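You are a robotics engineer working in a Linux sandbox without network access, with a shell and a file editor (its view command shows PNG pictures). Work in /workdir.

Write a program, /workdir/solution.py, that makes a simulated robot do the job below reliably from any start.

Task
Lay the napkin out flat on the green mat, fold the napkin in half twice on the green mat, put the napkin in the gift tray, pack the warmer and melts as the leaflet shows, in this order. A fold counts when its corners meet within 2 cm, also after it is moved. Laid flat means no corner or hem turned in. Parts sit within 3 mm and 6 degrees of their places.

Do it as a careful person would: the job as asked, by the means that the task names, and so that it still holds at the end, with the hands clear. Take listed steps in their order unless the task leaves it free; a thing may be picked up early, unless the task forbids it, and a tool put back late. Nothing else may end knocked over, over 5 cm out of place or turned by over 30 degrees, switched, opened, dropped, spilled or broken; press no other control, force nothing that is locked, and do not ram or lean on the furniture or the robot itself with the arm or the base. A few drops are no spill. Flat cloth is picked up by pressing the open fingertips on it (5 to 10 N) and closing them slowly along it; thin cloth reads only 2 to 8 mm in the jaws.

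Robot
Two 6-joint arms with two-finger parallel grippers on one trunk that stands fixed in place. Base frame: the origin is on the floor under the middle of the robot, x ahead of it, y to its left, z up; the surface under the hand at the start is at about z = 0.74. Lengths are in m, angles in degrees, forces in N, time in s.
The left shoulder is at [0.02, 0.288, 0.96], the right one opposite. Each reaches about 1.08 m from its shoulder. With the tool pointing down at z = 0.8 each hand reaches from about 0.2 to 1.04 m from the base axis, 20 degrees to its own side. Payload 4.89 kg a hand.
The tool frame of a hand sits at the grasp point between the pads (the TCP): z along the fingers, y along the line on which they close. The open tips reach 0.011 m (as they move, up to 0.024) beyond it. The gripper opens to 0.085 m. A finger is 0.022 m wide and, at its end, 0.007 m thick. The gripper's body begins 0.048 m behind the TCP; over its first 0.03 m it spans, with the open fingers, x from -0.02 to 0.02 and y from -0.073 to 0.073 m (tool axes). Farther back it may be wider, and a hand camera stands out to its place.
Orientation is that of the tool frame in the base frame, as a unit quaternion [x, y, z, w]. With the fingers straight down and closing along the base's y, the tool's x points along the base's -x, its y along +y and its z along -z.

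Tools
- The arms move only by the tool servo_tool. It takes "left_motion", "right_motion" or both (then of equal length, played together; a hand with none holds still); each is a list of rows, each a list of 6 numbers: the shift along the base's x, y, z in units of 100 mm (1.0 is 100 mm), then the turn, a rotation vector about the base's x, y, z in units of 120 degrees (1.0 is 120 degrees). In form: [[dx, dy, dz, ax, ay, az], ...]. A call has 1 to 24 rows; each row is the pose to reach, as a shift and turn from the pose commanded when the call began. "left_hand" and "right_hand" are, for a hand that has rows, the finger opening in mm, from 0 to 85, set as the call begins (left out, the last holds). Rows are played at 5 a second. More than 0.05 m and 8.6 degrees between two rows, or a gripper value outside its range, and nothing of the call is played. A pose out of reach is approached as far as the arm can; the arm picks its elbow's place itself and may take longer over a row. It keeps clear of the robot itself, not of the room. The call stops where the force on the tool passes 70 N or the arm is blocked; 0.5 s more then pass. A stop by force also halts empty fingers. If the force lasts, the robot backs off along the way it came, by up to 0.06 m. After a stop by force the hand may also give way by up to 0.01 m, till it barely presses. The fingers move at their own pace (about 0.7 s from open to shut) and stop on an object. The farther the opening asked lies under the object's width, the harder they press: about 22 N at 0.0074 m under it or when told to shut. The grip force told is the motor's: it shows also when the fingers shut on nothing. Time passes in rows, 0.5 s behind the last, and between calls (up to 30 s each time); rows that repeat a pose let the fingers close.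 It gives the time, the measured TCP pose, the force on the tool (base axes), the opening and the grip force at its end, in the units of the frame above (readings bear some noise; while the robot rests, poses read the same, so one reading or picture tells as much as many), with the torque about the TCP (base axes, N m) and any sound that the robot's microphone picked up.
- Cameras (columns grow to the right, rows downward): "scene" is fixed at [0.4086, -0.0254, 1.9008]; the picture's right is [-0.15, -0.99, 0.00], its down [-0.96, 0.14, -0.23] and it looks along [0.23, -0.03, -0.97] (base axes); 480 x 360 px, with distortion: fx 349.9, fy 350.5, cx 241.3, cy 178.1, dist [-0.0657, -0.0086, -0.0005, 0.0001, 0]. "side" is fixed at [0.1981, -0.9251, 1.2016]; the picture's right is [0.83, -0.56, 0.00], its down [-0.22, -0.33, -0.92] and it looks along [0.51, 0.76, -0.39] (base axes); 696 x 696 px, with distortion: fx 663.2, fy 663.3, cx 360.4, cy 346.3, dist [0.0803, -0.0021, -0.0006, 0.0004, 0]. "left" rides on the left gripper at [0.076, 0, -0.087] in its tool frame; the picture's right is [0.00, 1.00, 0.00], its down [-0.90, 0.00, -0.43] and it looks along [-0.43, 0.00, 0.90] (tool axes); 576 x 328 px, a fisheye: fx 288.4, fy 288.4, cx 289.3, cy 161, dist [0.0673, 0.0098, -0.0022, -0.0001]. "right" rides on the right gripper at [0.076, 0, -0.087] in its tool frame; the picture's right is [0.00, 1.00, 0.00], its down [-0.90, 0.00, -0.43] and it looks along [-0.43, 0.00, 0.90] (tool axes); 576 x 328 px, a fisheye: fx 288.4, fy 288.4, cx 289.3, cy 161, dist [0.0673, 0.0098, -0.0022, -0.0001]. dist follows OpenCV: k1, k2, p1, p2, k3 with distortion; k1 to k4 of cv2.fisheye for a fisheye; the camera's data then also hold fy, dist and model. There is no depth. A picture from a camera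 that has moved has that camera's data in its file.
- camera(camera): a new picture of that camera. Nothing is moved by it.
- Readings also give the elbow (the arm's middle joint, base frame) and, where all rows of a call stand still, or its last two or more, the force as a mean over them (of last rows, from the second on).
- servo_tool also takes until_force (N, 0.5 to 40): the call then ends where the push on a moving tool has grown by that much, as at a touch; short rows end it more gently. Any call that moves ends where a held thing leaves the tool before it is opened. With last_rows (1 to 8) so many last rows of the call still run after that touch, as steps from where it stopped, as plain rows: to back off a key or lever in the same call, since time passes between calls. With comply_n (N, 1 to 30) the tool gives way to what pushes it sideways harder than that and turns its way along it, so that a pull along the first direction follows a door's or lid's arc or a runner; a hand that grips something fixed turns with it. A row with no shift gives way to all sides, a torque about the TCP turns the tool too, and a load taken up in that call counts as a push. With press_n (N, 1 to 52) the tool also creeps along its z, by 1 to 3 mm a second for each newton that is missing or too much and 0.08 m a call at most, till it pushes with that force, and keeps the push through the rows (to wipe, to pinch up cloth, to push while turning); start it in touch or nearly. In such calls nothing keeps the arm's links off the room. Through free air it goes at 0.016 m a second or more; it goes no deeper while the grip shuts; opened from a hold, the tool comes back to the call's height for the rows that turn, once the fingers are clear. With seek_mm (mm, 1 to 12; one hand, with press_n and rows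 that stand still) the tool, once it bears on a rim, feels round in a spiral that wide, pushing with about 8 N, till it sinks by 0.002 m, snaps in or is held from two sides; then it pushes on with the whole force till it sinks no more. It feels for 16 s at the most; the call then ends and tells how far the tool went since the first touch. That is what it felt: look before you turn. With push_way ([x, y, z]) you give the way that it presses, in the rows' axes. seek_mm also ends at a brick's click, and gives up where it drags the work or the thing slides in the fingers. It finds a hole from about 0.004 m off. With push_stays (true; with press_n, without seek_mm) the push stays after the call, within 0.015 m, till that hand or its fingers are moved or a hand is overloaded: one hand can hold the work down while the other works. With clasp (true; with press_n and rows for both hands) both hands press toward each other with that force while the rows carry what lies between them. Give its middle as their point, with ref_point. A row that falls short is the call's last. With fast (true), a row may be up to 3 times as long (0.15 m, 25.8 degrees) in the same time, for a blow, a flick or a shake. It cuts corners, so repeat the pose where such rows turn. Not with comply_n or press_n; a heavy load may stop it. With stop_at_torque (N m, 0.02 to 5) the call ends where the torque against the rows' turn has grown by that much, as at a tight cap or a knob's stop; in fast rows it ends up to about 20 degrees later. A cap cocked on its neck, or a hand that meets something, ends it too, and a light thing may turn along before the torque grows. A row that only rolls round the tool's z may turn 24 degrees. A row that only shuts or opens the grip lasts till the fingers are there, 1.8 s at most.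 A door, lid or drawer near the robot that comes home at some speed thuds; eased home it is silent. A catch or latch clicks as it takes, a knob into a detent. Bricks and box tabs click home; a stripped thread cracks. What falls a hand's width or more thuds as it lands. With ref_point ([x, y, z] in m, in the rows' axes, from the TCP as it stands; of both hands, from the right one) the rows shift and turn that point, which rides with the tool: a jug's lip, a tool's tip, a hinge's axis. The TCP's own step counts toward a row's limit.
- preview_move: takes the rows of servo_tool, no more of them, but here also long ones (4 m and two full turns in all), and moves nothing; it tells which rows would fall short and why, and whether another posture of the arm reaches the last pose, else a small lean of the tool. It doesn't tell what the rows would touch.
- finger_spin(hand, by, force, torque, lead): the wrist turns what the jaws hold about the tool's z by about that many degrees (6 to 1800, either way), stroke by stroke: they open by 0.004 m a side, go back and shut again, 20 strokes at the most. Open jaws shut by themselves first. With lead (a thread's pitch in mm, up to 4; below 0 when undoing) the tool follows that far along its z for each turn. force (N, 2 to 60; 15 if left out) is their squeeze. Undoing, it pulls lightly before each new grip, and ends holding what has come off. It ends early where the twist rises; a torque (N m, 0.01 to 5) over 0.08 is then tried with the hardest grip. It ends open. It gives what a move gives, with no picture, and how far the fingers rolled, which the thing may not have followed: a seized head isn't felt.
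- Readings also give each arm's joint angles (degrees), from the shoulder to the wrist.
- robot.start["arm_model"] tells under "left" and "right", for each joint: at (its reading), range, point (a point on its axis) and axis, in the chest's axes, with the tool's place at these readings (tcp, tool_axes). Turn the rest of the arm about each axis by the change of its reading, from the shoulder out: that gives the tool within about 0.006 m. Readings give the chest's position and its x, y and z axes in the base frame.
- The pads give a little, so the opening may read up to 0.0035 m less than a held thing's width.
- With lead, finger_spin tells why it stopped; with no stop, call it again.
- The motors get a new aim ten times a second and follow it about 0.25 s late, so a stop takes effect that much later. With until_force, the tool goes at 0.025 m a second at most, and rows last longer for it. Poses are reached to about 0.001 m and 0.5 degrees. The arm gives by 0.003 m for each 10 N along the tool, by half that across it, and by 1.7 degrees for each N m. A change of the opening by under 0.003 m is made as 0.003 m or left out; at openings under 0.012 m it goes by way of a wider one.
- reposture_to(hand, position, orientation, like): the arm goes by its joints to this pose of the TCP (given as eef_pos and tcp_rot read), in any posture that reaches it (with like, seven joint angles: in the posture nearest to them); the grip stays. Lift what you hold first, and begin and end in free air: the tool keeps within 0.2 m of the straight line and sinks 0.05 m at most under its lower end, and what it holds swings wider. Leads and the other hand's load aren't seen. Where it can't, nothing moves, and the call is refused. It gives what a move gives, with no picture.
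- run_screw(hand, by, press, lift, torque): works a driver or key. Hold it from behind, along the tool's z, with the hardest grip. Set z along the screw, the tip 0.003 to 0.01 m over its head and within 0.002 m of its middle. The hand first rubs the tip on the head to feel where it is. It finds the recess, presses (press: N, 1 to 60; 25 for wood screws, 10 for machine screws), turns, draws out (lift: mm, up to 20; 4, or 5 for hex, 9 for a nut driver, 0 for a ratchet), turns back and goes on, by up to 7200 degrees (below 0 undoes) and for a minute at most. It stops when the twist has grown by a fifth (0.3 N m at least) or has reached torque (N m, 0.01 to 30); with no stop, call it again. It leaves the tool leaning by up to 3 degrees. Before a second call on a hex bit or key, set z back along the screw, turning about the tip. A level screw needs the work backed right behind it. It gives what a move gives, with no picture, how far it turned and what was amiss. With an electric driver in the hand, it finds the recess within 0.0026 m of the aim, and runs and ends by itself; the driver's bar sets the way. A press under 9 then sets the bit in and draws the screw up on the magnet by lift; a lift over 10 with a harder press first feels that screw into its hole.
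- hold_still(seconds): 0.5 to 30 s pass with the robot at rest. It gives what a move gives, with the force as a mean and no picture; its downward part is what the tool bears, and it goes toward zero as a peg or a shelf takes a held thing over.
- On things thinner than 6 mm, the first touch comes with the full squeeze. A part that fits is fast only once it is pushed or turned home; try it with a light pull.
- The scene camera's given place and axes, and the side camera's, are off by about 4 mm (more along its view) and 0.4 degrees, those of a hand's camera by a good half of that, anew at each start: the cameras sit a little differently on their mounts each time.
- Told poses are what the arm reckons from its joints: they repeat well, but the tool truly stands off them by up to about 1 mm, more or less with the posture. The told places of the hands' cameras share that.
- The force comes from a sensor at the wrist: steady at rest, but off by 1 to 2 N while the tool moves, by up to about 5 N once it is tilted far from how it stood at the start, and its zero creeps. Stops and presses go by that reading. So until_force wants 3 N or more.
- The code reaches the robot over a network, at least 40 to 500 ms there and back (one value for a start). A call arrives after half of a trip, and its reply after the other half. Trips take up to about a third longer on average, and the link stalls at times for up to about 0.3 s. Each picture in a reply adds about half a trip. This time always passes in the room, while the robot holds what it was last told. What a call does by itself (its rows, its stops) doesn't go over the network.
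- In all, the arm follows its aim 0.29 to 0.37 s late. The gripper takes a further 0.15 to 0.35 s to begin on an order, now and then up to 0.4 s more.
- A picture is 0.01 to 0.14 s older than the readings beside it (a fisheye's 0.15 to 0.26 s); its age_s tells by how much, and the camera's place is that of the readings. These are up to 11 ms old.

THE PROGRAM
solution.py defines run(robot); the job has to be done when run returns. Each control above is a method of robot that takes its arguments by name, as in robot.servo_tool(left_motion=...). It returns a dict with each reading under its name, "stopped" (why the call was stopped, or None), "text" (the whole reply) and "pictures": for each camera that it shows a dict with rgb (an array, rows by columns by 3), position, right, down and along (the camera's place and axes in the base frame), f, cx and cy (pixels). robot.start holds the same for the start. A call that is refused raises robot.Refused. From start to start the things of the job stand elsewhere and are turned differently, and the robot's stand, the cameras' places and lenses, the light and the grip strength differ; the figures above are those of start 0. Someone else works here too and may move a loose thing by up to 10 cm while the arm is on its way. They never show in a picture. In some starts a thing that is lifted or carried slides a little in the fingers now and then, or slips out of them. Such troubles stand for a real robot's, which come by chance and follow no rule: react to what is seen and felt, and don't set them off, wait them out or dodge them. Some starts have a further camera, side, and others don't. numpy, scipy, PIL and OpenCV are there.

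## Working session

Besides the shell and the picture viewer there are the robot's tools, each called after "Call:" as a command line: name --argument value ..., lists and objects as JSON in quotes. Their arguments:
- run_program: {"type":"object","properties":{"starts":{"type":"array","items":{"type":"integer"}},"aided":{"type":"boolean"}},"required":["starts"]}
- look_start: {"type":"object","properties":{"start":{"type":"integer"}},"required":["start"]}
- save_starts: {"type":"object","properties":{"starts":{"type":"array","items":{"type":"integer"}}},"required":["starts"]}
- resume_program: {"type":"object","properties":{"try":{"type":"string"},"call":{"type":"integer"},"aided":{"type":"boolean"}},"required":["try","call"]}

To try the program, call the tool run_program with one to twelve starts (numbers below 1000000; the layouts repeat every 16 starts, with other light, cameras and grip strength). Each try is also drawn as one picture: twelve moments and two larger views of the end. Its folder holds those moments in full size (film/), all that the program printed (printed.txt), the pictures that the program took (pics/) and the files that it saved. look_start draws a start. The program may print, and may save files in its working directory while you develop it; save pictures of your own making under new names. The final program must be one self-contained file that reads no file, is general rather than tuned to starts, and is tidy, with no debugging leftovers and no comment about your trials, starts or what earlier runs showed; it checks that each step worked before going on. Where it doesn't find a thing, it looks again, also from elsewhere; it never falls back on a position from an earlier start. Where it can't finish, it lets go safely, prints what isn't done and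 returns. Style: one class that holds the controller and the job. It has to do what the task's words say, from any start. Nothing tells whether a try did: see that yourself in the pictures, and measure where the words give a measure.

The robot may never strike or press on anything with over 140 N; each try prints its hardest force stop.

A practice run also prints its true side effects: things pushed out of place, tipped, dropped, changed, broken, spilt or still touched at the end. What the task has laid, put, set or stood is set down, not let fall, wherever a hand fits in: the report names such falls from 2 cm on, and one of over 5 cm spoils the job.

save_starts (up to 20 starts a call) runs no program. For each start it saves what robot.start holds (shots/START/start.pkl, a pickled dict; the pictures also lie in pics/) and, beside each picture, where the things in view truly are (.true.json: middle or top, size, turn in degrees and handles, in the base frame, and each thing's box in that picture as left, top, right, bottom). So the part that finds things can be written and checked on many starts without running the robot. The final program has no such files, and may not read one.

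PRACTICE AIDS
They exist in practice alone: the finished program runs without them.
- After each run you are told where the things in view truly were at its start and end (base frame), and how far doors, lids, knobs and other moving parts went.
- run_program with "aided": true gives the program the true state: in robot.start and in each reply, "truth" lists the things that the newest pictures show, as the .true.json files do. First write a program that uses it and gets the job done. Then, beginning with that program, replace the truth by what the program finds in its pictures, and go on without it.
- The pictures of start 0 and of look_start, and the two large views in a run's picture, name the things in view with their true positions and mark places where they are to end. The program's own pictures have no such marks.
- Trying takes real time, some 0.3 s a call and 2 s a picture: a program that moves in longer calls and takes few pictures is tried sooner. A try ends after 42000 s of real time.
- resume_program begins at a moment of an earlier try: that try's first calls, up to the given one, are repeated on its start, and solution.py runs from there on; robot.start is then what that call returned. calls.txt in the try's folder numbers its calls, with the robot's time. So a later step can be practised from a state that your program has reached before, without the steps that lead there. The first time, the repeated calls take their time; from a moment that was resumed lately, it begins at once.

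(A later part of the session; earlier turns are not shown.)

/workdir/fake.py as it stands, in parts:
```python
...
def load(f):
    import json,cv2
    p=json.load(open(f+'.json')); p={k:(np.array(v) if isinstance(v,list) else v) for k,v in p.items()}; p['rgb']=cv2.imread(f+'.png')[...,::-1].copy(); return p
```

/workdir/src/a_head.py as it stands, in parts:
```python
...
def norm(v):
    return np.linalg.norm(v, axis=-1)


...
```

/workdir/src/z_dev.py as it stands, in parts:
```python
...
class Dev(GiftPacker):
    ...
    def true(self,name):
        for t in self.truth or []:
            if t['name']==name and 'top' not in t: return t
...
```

View /workdir/runs/062_start210/film.png

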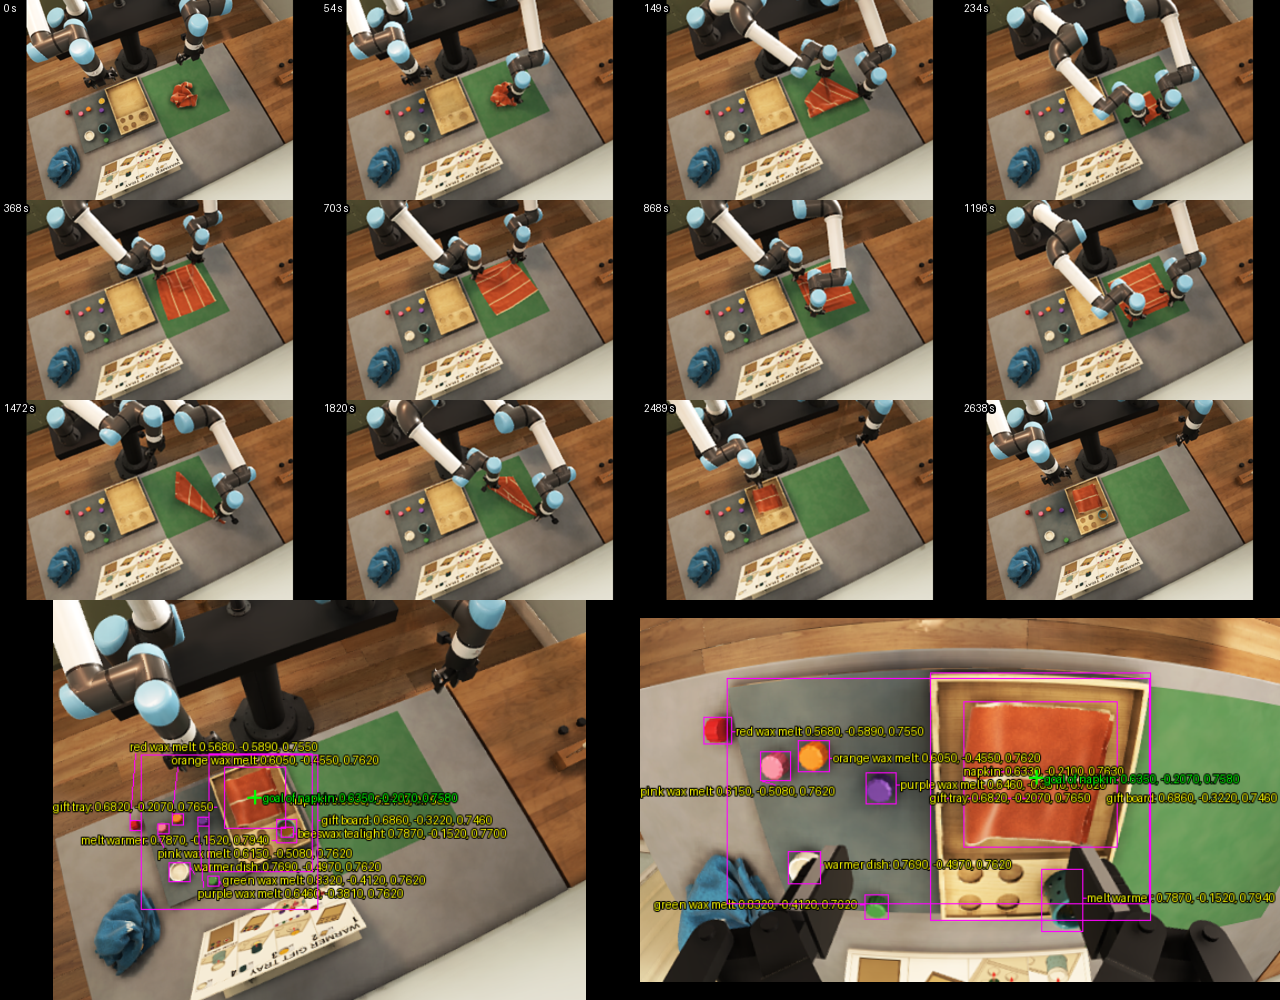

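```bash
cd /workdir && cat > judge62.py <<'EOF'
import numpy as np, itertools
# start: corners, napkin middle, tray middle, parts (tealight, warmer, dish, pink, green, orange, purple, red)
D = {
201: ([[0.611,-0.028,0.769],[0.611,-0.035,0.774],[0.612,-0.029,0.759],[0.605,-0.028,0.759]],[0.686,-0.109],[0.732,-0.107],[[0.836,-0.052,0.77],[0.837,-0.051,0.794],[0.837,-0.05,0.826],[0.811,-0.127,0.775],[0.811,-0.179,0.775],[0.862,-0.128,0.775],[0.863,-0.179,0.775],[0.837,-0.05,0.836]]),
202: ([[0.554,-0.136,0.764],[0.554,-0.136,0.759],[0.552,-0.141,0.772],[0.553,-0.137,0.771]],[0.632,-0.213],[0.682,-0.207],[[0.787,-0.152,0.77],[0.786,-0.151,0.794],[0.786,-0.15,0.826],[0.762,-0.226,0.775],[0.761,-0.278,0.775],[0.813,-0.227,0.775],[0.812,-0.278,0.775],[0.787,-0.15,0.836]]),
203: ([[0.557,-0.13,0.772],[0.555,-0.132,0.775],[0.556,-0.131,0.759],[0.553,-0.132,0.762]],[0.632,-0.209],[0.682,-0.208],[[0.787,-0.155,0.77],[0.787,-0.153,0.794],[0.787,-0.152,0.826],[0.761,-0.228,0.775],[0.761,-0.28,0.775],[0.813,-0.229,0.775],[0.812,-0.28,0.775],[0.787,-0.15,0.836]]),
204: ([[0.408,-0.033,0.764],[0.404,-0.031,0.759],[0.405,-0.042,0.764],[0.406,-0.043,0.763]],[0.481,-0.118],[0.532,-0.107],[[0.636,-0.052,0.77],[0.637,-0.051,0.794],[0.636,-0.05,0.826],[0.611,-0.127,0.775],[0.612,-0.179,0.775],[0.662,-0.128,0.775],[0.662,-0.179,0.775],[0.636,-0.05,0.836]]),
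205: ([[0.457,-0.032,0.759],[0.456,-0.035,0.761],[0.463,-0.036,0.77],[0.461,-0.038,0.771]],[0.537,-0.113],[0.582,-0.107],[[0.687,-0.053,0.77],[0.687,-0.051,0.794],[0.687,-0.05,0.826],[0.661,-0.128,0.775],[0.661,-0.18,0.775],[0.713,-0.128,0.775],[0.713,-0.18,0.775],[0.687,-0.05,0.836]]),
206: ([[0.503,-0.033,0.76],[0.504,-0.032,0.759],[0.506,-0.038,0.768],[0.503,-0.042,0.767]],[0.582,-0.115],[0.632,-0.107],[[0.737,-0.052,0.77],[0.736,-0.05,0.794],[0.736,-0.05,0.826],[0.712,-0.127,0.775],[0.712,-0.179,0.775],[0.763,-0.127,0.775],[0.762,-0.179,0.775],[0.736,-0.05,0.836]]),
207: ([[0.6,-0.137,0.765],[0.594,-0.141,0.759],[0.591,-0.14,0.764],[0.598,-0.145,0.763]],[0.679,-0.209],[0.732,-0.207],[[0.836,-0.151,0.77],[0.837,-0.15,0.794],[0.837,-0.149,0.826],[0.812,-0.226,0.775],[0.811,-0.278,0.775],[0.863,-0.226,0.775],[0.862,-0.278,0.775],[0.837,-0.148,0.836]]),
208: ([[0.519,-0.174,0.766],[0.52,-0.186,0.76],[0.528,-0.175,0.759],[0.516,-0.181,0.77]],[0.589,-0.266],[0.632,-0.257],[[0.737,-0.201,0.77],[0.737,-0.2,0.794],[0.736,-0.199,0.826],[0.712,-0.276,0.775],[0.711,-0.328,0.775],[0.763,-0.277,0.775],[0.763,-0.329,0.775],[0.738,-0.198,0.836]]),
209: ([[0.587,-0.166,0.764],[0.587,-0.152,0.762],[0.593,-0.152,0.762],[0.594,-0.164,0.758]],[0.677,-0.222],[0.732,-0.207],[[0.836,-0.153,0.77],[0.836,-0.152,0.794],[0.836,-0.151,0.826],[0.811,-0.227,0.775],[0.811,-0.279,0.775],[0.862,-0.228,0.775],[0.862,-0.279,0.775],[0.836,-0.149,0.836]]),
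210: ([[0.557,-0.129,0.759],[0.569,-0.145,0.761],[0.558,-0.134,0.772],[0.561,-0.125,0.763]],[0.633,-0.21],[0.682,-0.207],[[0.787,-0.152,0.77],[0.787,-0.152,0.794]]),
211: ([[0.456,-0.19,0.773],[0.454,-0.185,0.759],[0.452,-0.184,0.762],[0.45,-0.195,0.77]],[0.533,-0.264],[0.582,-0.257],[[0.686,-0.202,0.77],[0.686,-0.201,0.794],[0.686,-0.2,0.826],[0.662,-0.277,0.775],[0.661,-0.329,0.775],[0.713,-0.277,0.775],[0.712,-0.329,0.775],[0.686,-0.199,0.836]]),
212: ([[0.561,0.009,0.769],[0.558,0.009,0.758],[0.554,0.01,0.759],[0.56,0.01,0.768]],[0.635,-0.069],[0.682,-0.057],[[0.787,-0.001,0.77],[0.787,-0.001,0.794],[0.787,0.0,0.826],[0.762,-0.076,0.775],[0.762,-0.128,0.775],[0.813,-0.077,0.775],[0.813,-0.128,0.775],[0.786,0.002,0.836]]),
}
names = "tea warm dish pink green orange purple red".split()
S = np.array([[105,54.8],[105,54.8],[105,54.8],[79.6,-20.1],[79.6,-71.8],[130.4,-20.1],[130.4,-71.8],[105,54.8]])
for k,(c,m,t,p) in D.items():
    c=np.array(c)*1000; p=np.array(p)*1000; t=np.array(t)*1000
    sp=max(np.linalg.norm(a-b) for a,b in itertools.combinations(c,2))
    e=p[:,:2]-t-S[:len(p)]
    print(k,"corners %.1f"%sp,"bay off",np.round(np.array(m)*1000-t-[-47,0]).tolist(), " ".join("%s(%.1f,%.1f)"%(n,*v) for n,v in zip(names,e)), "max %.1f"%np.linalg.norm(e,axis=1).max())
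EOF
python3 judge62.py
```

```text
201 corners 17.6 bay off [1.0, -2.0] tea(-1.0,0.2) warm(0.0,1.2) dish(0.0,2.2) pink(-0.6,0.1) green(-0.6,-0.2) orange(-0.4,-0.9) purple(0.6,-0.2) red(0.0,2.2) max 2.2
202 corners 14.1 bay off [-3.0, -6.0] tea(0.0,0.2) warm(-1.0,1.2) dish(-1.0,2.2) pink(0.4,1.1) green(-0.6,0.8) orange(0.6,0.1) purple(-0.4,0.8) red(0.0,2.2) max 2.4
203 corners 16.1 bay off [-3.0, -1.0] tea(0.0,-1.8) warm(0.0,0.2) dish(0.0,1.2) pink(-0.6,0.1) green(-0.6,-0.2) orange(0.6,-0.9) purple(-0.4,-0.2) red(0.0,3.2) max 3.2
204 corners 12.8 bay off [-4.0, -11.0] tea(-1.0,0.2) warm(0.0,1.2) dish(-1.0,2.2) pink(-0.6,0.1) green(0.4,-0.2) orange(-0.4,-0.9) purple(-0.4,-0.2) red(-1.0,2.2) max 2.4
205 corners 14.0 bay off [2.0, -6.0] tea(0.0,-0.8) warm(0.0,1.2) dish(0.0,2.2) pink(-0.6,-0.9) green(-0.6,-1.2) orange(0.6,-0.9) purple(0.6,-1.2) red(0.0,2.2) max 2.2
206 corners 12.8 bay off [-3.0, -8.0] tea(0.0,0.2) warm(-1.0,2.2) dish(-1.0,2.2) pink(0.4,0.1) green(0.4,-0.2) orange(0.6,0.1) purple(-0.4,-0.2) red(-1.0,2.2) max 2.4
207 corners 9.5 bay off [-6.0, -2.0] tea(-1.0,1.2) warm(0.0,2.2) dish(0.0,3.2) pink(0.4,1.1) green(-0.6,0.8) orange(0.6,1.1) purple(-0.4,0.8) red(0.0,4.2) max 4.2
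208 corners 17.3 bay off [4.0, -9.0] tea(0.0,1.2) warm(0.0,2.2) dish(-1.0,3.2) pink(0.4,1.1) green(-0.6,0.8) orange(0.6,0.1) purple(0.6,-0.2) red(1.0,4.2) max 4.3
209 corners 15.4 bay off [-8.0, -15.0] tea(-1.0,-0.8) warm(-1.0,0.2) dish(-1.0,1.2) pink(-0.6,0.1) green(-0.6,-0.2) orange(-0.4,-0.9) purple(-0.4,-0.2) red(-1.0,3.2) max 3.4
210 corners 21.6 bay off [-2.0, -3.0] tea(0.0,0.2) warm(0.0,0.2) max 0.2
211 corners 15.4 bay off [-2.0, -7.0] tea(-1.0,0.2) warm(-1.0,1.2) dish(-1.0,2.2) pink(0.4,0.1) green(-0.6,-0.2) orange(0.6,0.1) purple(-0.4,-0.2) red(-1.0,3.2) max 3.4
212 corners 12.2 bay off [0.0, -12.0] tea(0.0,1.2) warm(0.0,1.2) dish(0.0,2.2) pink(0.4,1.1) green(0.4,0.8) orange(0.6,0.1) purple(0.6,0.8) red(-1.0,4.2) max 4.3
```

```bash
cd /workdir && cat src/a2_parts* && cat src/e_parts_vision*; ls runs/062_start210/pics | sort -n | tail -70 | grep png | tr '\n' ' '
```

```text
BOARD = 0.752
BLOCK = 0.772          # the top of the tray's socket block
RIM = 0.778
BAY_FLOOR = 0.758
TRAY = np.array([0.317, 0.222])
BAY = -0.047           # from the tray's middle to that of its bay, along x
UP = np.array([0, 0, 1.0, 0, 0, 0])


# profile and rims: circles (radius, height); hue and vivid: see likeness; seat: from the tray's middle;
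# mouth: the circle (radius, z) that the part goes into; hold: the fingertips' height on the part.
class Part(namedtuple("Part", "profile rims hue vivid seat mouth hold")):
    radius = property(lambda self: max(self.profile)[0])
    half = property(lambda self: self.profile[-1][1] / 2)


MELT = ([(0.0138, 0.0), (0.0145, 0.001), (0.0145, 0.0178), (0.012, 0.021)], [(0.0145, 0.018)])
PARTS = {
    "tealight": Part([(0.019, 0.0), (0.019, 0.017)], [(0.019, 0.017)], 84, 0.55,
                     (0.105, 0.0548, 0.758), (0.0296, BLOCK), 0.011),
    "warmer": Part([(0.029, 0.0), (0.029, 0.0576)], [(0.029, 0.0576), (0.0244, 0.0576)], 183, 0.2,
                   (0.105, 0.0548, 0.765), (0.0296, BLOCK), 0.03),
    "dish": Part([(0.024, 0.0), (0.0292, 0.008), (0.0292, 0.021)], [(0.0292, 0.021)], None, 0.0,
                 (0.105, 0.0548, 0.816), (0.0291, 0.8226), 0.009),
    "red melt": Part(*MELT, 1, 0.7, (0.105, 0.0548, 0.826), (0.0292, 0.837), 0.012),
    "purple melt": Part(*MELT, -55, 0.45, (0.1304, -0.0718, 0.765), (0.0157, BLOCK), 0.009),
    "orange melt": Part(*MELT, 59, 0.6, (0.1304, -0.0201, 0.765), (0.0157, BLOCK), 0.009),
    "green melt": Part(*MELT, 132, 0.35, (0.0796, -0.0718, 0.765), (0.0157, BLOCK), 0.009),
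    "pink melt": Part(*MELT, -20, 0.3, (0.0796, -0.0201, 0.765), (0.0157, BLOCK), 0.009),
}


def circle(radius, z, x=0.0, y=0.0):
    return np.column_stack([radius * unit(np.arange(0, 360, 7.5)).T + (x, y), np.full(48, z)])


def nudged(pic, error):
    """The picture with its camera shifted and turned a little, in the camera's own axes."""
    axes = np.array([pic["right"], pic["down"], pic["along"]])
    right, down, along = Rotation.from_rotvec(error[3:]).as_matrix() @ axes
    return dict(pic, position=pic["position"] + error[:3] @ axes, right=right, down=down, along=along)


def finger_reach(opening):
    """How far the fingertips stand beyond the TCP."""
    return 0.057 * np.sqrt(1 - (opening / 0.114 - 0.096) ** 2) - 0.0322


def hand_boxes(opening):
    """Points on boxes, in the tool frame: three round each finger, one round the body, one round the camera."""
    half, tip = opening / 2, finger_reach(opening)
    boxes = [((-x, x), side * (half + np.array(y)), z) for side in (-1, 1) for x, y, z in (
        (0.011, (0.0, 0.008), (-0.03, tip)), (0.016, (0.0, 0.016), (-0.04, tip - 0.02)),
        (0.02, (0.0, 0.032), (-0.06, tip - 0.034)))]
    boxes += [((-0.035, 0.035), (-0.066, 0.066), (-0.1, -0.05)), ((0.05, 0.1), (-0.025, 0.025), (-0.11, -0.07))]
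    return [np.stack(np.meshgrid(*(np.linspace(*ends, 3) for ends in box)), -1).reshape(-1, 3) for box in boxes]


def sample(image, pixels):
    pixels = pixels.astype(np.float32)
    return cv2.remap(image, pixels[..., 0], pixels[..., 1], cv2.INTER_LINEAR)


def likeness(part, rgb):
    """From 0 to 1: how well colours suit a part, by their hue and vividness, or by being white."""
    red, yellow = tints(rgb)
    vivid, hue = np.hypot(red, yellow - 0.07), np.degrees(np.arctan2(yellow - 0.07, red))
    if part.hue is None:
        return np.clip((rgb[..., 2] - 120) / 80, 0, 1) * np.clip((0.3 - vivid) / 0.12, 0, 1)
    return np.exp(-0.5 * (wrap(hue - part.hue) / 11) ** 2) * np.clip((vivid - part.vivid) / 0.15, 0, 1)


class Shape:
    """Circles that bound a solid, and circles that show as edges, to be fitted to pictures.

    A state is the shape's position, its rotation vector and six numbers by which the camera is nudged.
    """

    def __init__(self, solid, rims):
        self.solid = np.concatenate(solid) if solid else None
        self.rims = rims

    @staticmethod
    def pixels(pic, points, state):
        return project(nudged(pic, state[6:]), Rotation.from_rotvec(state[3:6]).apply(points) + state[:3])

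    def edges(self, pic, state):
        """The points of the shape that lie on edges in a picture, and the normals of these edges."""
        loops = []
        if self.solid is not None:
            uv = self.pixels(pic, self.solid, state)
            hull = cv2.convexHull(uv.astype(np.float32), returnPoints=False).ravel()
            hull = np.append(hull, hull[0])
            run = np.append(0.0, np.cumsum(norm(np.diff(uv[hull], axis=0))))
            stops = np.linspace(0.0, run[-1], 64, endpoint=False)
            loops.append(np.column_stack([np.interp(stops, run, column) for column in self.solid[hull].T]))
        eye = Rotation.from_rotvec(state[3:6]).inv().apply(pic["position"] - state[:3])
        loops += [rim for rim in self.rims if eye[2] - rim[0, 2] > 0.2 * norm(eye - rim[0])]
        ways = np.concatenate([np.roll(uv, 1, 0) - np.roll(uv, -1, 0)
                               for uv in (self.pixels(pic, loop, state) for loop in loops)])
        return np.concatenate(loops), ways[:, ::-1] * (1, -1) / np.maximum(norm(ways), 1e-9)[:, None]

    @staticmethod
    def contrast(pic, pixels, normals):
        return norm(sample(pic["lab"], pixels + normals) - sample(pic["lab"], pixels - normals))

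    def snap(self, pics, state, within):
        """The level shift of a state that puts the edges on the most contrast."""
        shifts = np.pad(grid((0, 0), within, within, 0.001).reshape(-1, 2), ((0, 0), (0, 1)))
        score = np.zeros(len(shifts))
        for pic in pics:
            points, normals = self.edges(pic, state)
            pixels = project(pic, Rotation.from_rotvec(state[3:6]).apply(points) + state[:3] + shifts[:, None])
            score += (np.sqrt(self.contrast(pic, pixels, normals)) * (sample(pic["free"], pixels) == 255)).sum(1)
        return state + np.pad(shifts[np.argmax(score)], (0, 9))

    def fit(self, pics, state, spread, reaches=(4, 2.5, 1.5)):
        """The state that suits the pictures best, and the share of its edges that they bear out.

        spread tells how far each number of the state may be off; zero keeps it fixed.
        """
        spread, change = np.pad(spread, (0, 12 - len(spread))), np.zeros(12)
        free = spread > 0
        for reach in reaches:
            found, offered = [], 0
            for pic in pics:
                points, normals = self.edges(pic, state + change)
                steps = np.arange(-reach - 1, reach + 1.01, 0.2)
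                lines = self.pixels(pic, points, state + change)[:, None] + steps[:, None] * normals[:, None]
                strength = self.contrast(pic, lines, normals[:, None])
                best = np.argmax(strength * (1 - 0.3 * (steps / steps[-1]) ** 2), 1)
                rows = np.arange(len(best))
                shown = (sample(pic["free"], lines) == 255).all(1)
                good = shown & (strength[rows, best] > 3.0) & (np.abs(steps[best]) < reach + 0.7)
                found.append((pic, points[good], normals[good], lines[rows, best][good]))
                offered += shown.sum()
            if sum(len(entry[1]) for entry in found) < 20:
                return state, 0.0

            def misses(scaled):
                change[free] = scaled * spread[free]
                off = np.concatenate([((self.pixels(pic, points, state + change) - seen) * normals).sum(1)
                                      for pic, points, normals, seen in found if len(points)])
                return np.append(off / (0.25 + off ** 2) ** 0.25, scaled)

            result = optimize.least_squares(misses, change[free] / spread[free], max_nfev=12)
            off = misses(result.x)[:-free.sum()]
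        return state + change, np.exp(-(off / 0.9) ** 4).sum() / offered


def body(part, sunk=0.0):
    """The shape of a part about its middle, without what is sunk into a socket."""
    return Shape([circle(radius, max(z, sunk) - part.half) for radius, z in part.profile],
                 [circle(radius, z - part.half) for radius, z in part.rims])


def sockets(names):
    return Shape([], [circle(*PARTS[name].mouth, *PARTS[name].seat[:2])
                      for name in names if PARTS[name].mouth[1] == BLOCK])


def state_at(position, turn=(0.0, 0.0, 0.0)):
    return np.concatenate([position, turn, np.zeros(6)])


def axis_of(state):
    return Rotation.from_rotvec(state[3:6]).apply([0.0, 0.0, 1.0])


def upended(state):
    return state_at(state[:3], (Rotation.from_rotvec(state[3:6]) * Rotation.from_rotvec([np.pi, 0.0, 0.0])).as_rotvec())


def tilt_of(state):
    return np.degrees(np.arccos(np.clip(axis_of(state)[2], -1, 1)))


    # ------------------------------------------------------------------ seeing the tray and the parts

    def on_tray(self, x, y):
        return self.tray[:2] + Rotation.from_rotvec(self.tray[3:6]).apply([x, y, 0.0])[:2]

    def spot_tray(self, pic):
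        """The state of the tray: the oblong that is warmer in colour than all around it."""
        cell = 0.002
        xy = grid(self.mat + (-0.06, -0.42), 0.36, 0.4, cell)
        rgb, seen = top_view(pic, xy, RIM)
        red, yellow = tints(cv2.GaussianBlur(rgb, (0, 0), 0.7))
        warmth = np.where(seen, np.clip(red + yellow, 0.0, 0.6) * (red > -0.05), 0.25).astype(np.float32)
        local, best = grid((0, 0), 0.21, 0.21, cell), (0.08, None)
        for yaw in np.arange(-24, 25, 1.5):
            beyond = (np.abs(local @ np.column_stack([unit(yaw), unit(yaw + 90)])) - TRAY / 2).max(-1)
            inside, outside = (beyond > -0.012) & (beyond < 0), (beyond > 0) & (beyond < 0.012)
            score = cv2.filter2D(warmth, -1, np.float32(inside / inside.sum() - outside / outside.sum()))
            if score.max() > best[0]:
                best = (score.max(), state_at([*xy.reshape(-1, 2)[np.argmax(score)], 0.0], [0, 0, np.radians(yaw)]))
        if best[1] is None:
            return None
        shape = sockets(name for name in PARTS if name not in self.packed)
        state, share = shape.fit([pic], shape.snap([pic], best[1], 0.024), [0.01, 0.01, 0, 0, 0, 0.03])
        return state if share > 0.5 else None

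    @staticmethod
    def spot(name, pic, centre, half, z=None, white=False):
        """Where a picture shows a blob like the part, on the level of its middle. None if nowhere."""
        part, cell = PARTS[name]._replace(hue=None) if white else PARTS[name], 0.0015
        radius, z = part.radius, BOARD + part.half if z is None else z
        xy = grid(centre, half[0] + 2 * radius, half[1] + 2 * radius, cell)
        rgb, seen = top_view(pic, xy, z)
        alike = np.float32(likeness(part, cv2.GaussianBlur(rgb, (0, 0), 0.7)) * seen)
        alike = cv2.morphologyEx(alike, cv2.MORPH_CLOSE, disc(0.8 * radius / cell))
        out = norm(grid((0, 0), 2 * radius, 2 * radius, cell)) / radius
        inside, around = out < 1.05, (out > 1.3) & (out < 1.9)
        score = cv2.filter2D(alike, -1, np.float32(inside / inside.sum() - 1.3 * around / around.sum()))
        score[(np.abs(xy - centre) > half).any(-1)] = 0.0
        if score.max() < 0.22:
            return None
        peak = xy.reshape(-1, 2)[np.argmax(score)]
        return np.append(xy[(score > 0.9 * score.max()) & (norm(xy - peak) < radius)].mean(0), z)

    def stance(self, name, pics, near):
        """How a part stands or lies, from pictures of two places. None if they do not bear it out."""
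        part = PARTS[name]
        spots = [self.spot(name, pic, near[:2], (0.06, 0.06), near[2]) for pic in pics]
        coloured = [spot for spot in spots if spot is not None]
        if name == "tealight" and len(coloured) == 1:
            spots = [self.spot(name, pic, coloured[0][:2], (0.02, 0.02), near[2], white=True) if spot is None else spot
                     for spot, pic in zip(spots, pics)]
        if any(spot is None for spot in spots):
            return None
        rays = [(spot - pic["position"]) / norm(spot - pic["position"]) for spot, pic in zip(spots, pics)]
        across = [np.eye(3) - np.outer(ray, ray) for ray in rays]
        middle = np.linalg.solve(sum(across), sum(plane @ spot for plane, spot in zip(across, spots)))
        shape, spread = body(part), [0.01, 0.01, 0.01, 0.3, 0.3]
        half, fits = part.half, []
        for z in (BOARD + half, middle[2], middle[2] - half):
            fits.append(shape.fit(pics, shape.snap(pics, state_at([*middle[:2], z]), 0.01), spread))
        state, share = max(fits, key=lambda fit: fit[1])
        if share < 0.6 or tilt_of(state) > 6 or abs(state[2] - half - BOARD) > 0.003:
            turns = [np.radians(tilt) * np.append(unit(way), 0.0) for tilt in (40, 90) for way in range(0, 360, 45)]
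            fits += [shape.fit(pics, state_at(middle, turn), spread, (6, 4, 2.5, 1.5)) for turn in turns]
            state, share = max(fits, key=lambda fit: fit[1] + 0.04 * (tilt_of(fit[0]) < 8))
        self.fits = fits
        if share < 0.35:
            return None
        ends = (state, upended(state))
        if tilt_of(state) > 60 and name == "tealight":
            return max(ends, key=lambda end: (np.mean(coloured, 0) - end[:3]) @ axis_of(end))
        if tilt_of(state) > 60 and name.endswith("melt"):
            return min(ends, key=partial(self.outline_misfit, name, pics))
        return state

    @staticmethod
    def outline_misfit(name, pics, state):
        """How badly a part's outline in the pictures suits a state, whatever its place and the blur."""
        part, ways = PARTS[name], unit(np.arange(0, 360, 7.5))
        solid, outlines = body(part).solid, []
        for pic in pics:
            size = norm(np.ptp(Shape.pixels(pic, solid, state), axis=0)) / 2
            offsets = grid((0, 0), size, size, 0.25)
            rgb = sample(np.float32(pic["rgb"]), project(pic, state[:3]) + offsets)
            colour = (rgb @ [[1, 0], [-1, 1], [0, -1]]) @ unit(part.hue) / (rgb.sum(-1) + 60)
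            level = 0.3 * np.median(colour[norm(offsets) < size / 2]) + 0.7 * np.median(colour[norm(offsets) > size])
            outlines.append((offsets[largest(colour > level)] @ ways).max(0))
        slack = np.column_stack([*ways, np.ones(ways.shape[1])])

        def misses(turn):
            turned = state_at(state[:3], (Rotation.from_rotvec(turn) * Rotation.from_rotvec(state[3:6])).as_rotvec())
            off = (np.array([(Shape.pixels(pic, solid, turned) @ ways).max(0) for pic in pics]) - outlines).T
            return np.append(off - slack @ np.linalg.lstsq(slack, off, rcond=None)[0], 5 * turn)

        return optimize.least_squares(misses, np.zeros(3)).cost
1257_left.png 1260_right.png 1263_right.png 1265_left.png 1266_right.png 1275_left.png 1285_right.png 1288_right.png 1297_right.png 1306_right.png 1309_right.png 1312_right.png 1315_right.png 1318_right.png 1321_right.png 1324_right.png 1329_right.png 1336_right.png 1339_right.png 1342_right.png 1345_right.png 1348_right.png 1353_right.png 1360_right.png 1363_right.png 1366_right.png 1369_right.png 1372_right.png 1375_right.png 1378_right.png 1381_right.png 1385_right.png 1388_right.png 1391_right.png 1394_right.png 
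```

```bash
cd /workdir; ls runs/056_start*/ -d; ls runs/056_start100 2>/dev/null; python3 - <<'EOF'
import json,glob
f=sorted(glob.glob('/workdir/shots/0/pics/*scene*.true.json'))[0]
print(json.dumps(json.load(open(f)))[:3000])
EOF
```

```text
runs/056_start113/
runs/056_start114/
runs/056_start115/
runs/056_start116/
runs/056_start117/
runs/056_start118/
runs/056_start119/
runs/056_start120/
runs/056_start121/
runs/056_start122/
runs/056_start123/
runs/056_start124/
{"time_s": 0.0, "things": [{"name": "napkin", "centre": [0.656, 0.025, 0.761], "corners": [[0.571, 0.098, 0.744], [0.633, -0.07, 0.757], [0.782, -0.001, 0.741], [0.638, 0.116, 0.756]], "top_z": 0.798, "own_corners": [[0.571, 0.098, 0.744], [0.616, -0.027, 0.741], [0.626, 0.018, 0.798], [0.782, -0.001, 0.741]], "lies_open": 0.22, "box": [191, 154, 247, 218]}, {"name": "green mat", "top": [0.698, 0.098, 0.74], "size": [0.44, 0.44], "yaw": -90.0}, {"name": "gift tray", "top": [0.585, -0.257, 0.758], "size": [0.208, 0.208], "yaw": -90.0}, {"name": "beeswax tealight", "centre": [0.576, -0.491, 0.764], "size": [0.038, 0.038, 0.024], "yaw": 82.0, "tilt": 0, "foot_top_z": [0.752, 0.776], "box": [367, 184, 380, 196]}, {"name": "melt warmer", "centre": [0.647, -0.421, 0.781], "size": [0.058, 0.058, 0.058], "yaw": 72.0, "tilt": 0, "foot_top_z": [0.752, 0.81], "box": [340, 161, 362, 182]}, {"name": "warmer dish", "centre": [0.765, -0.538, 0.762], "size": [0.058, 0.058, 0.021], "yaw": 105.0, "tilt": 0, "foot_top_z": [0.752, 0.773], "box": [365, 127, 383, 144]}, {"name": "pink wax melt", "centre": [0.69, -0.522, 0.762], "size": [0.03, 0.03, 0.021], "yaw": -168.0, "tilt": 0, "foot_top_z": [0.752, 0.773], "box": [370, 152, 380, 162]}, {"name": "green wax melt", "centre": [0.548, -0.424, 0.762], "size": [0.03, 0.03, 0.021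], "yaw": -122.0, "tilt": 0, "foot_top_z": [0.752, 0.773], "box": [351, 196, 361, 206]}, {"name": "orange wax melt", "centre": [0.72, -0.461, 0.762], "size": [0.03, 0.03, 0.021], "yaw": 161.0, "tilt": 0, "foot_top_z": [0.752, 0.773], "box": [351, 146, 361, 155]}, {"name": "purple wax melt", "centre": [0.635, -0.543, 0.762], "size": [0.03, 0.03, 0.021], "yaw": 88.0, "tilt": 0, "foot_top_z": [0.752, 0.773], "box": [379, 167, 389, 176]}, {"name": "red wax melt", "centre": [0.494, -0.531, 0.762], "size": [0.03, 0.03, 0.021], "yaw": -80.0, "tilt": 0, "foot_top_z": [0.752, 0.773], "box": [385, 207, 396, 217]}, {"name": "gift board", "centre": [0.636, -0.372, 0.746], "size": [0.48, 0.335, 0.012], "yaw": -90.0, "tilt": 0, "foot_top_z": [0.74, 0.752], "box": [258, 124, 414, 239]}, {"name": "gift tray", "centre": [0.632, -0.257, 0.765], "size": [0.222, 0.317, 0.026], "yaw": -90.0, "tilt": 0, "foot_top_z": [0.752, 0.778], "box": [262, 133, 346, 236]}]}
```

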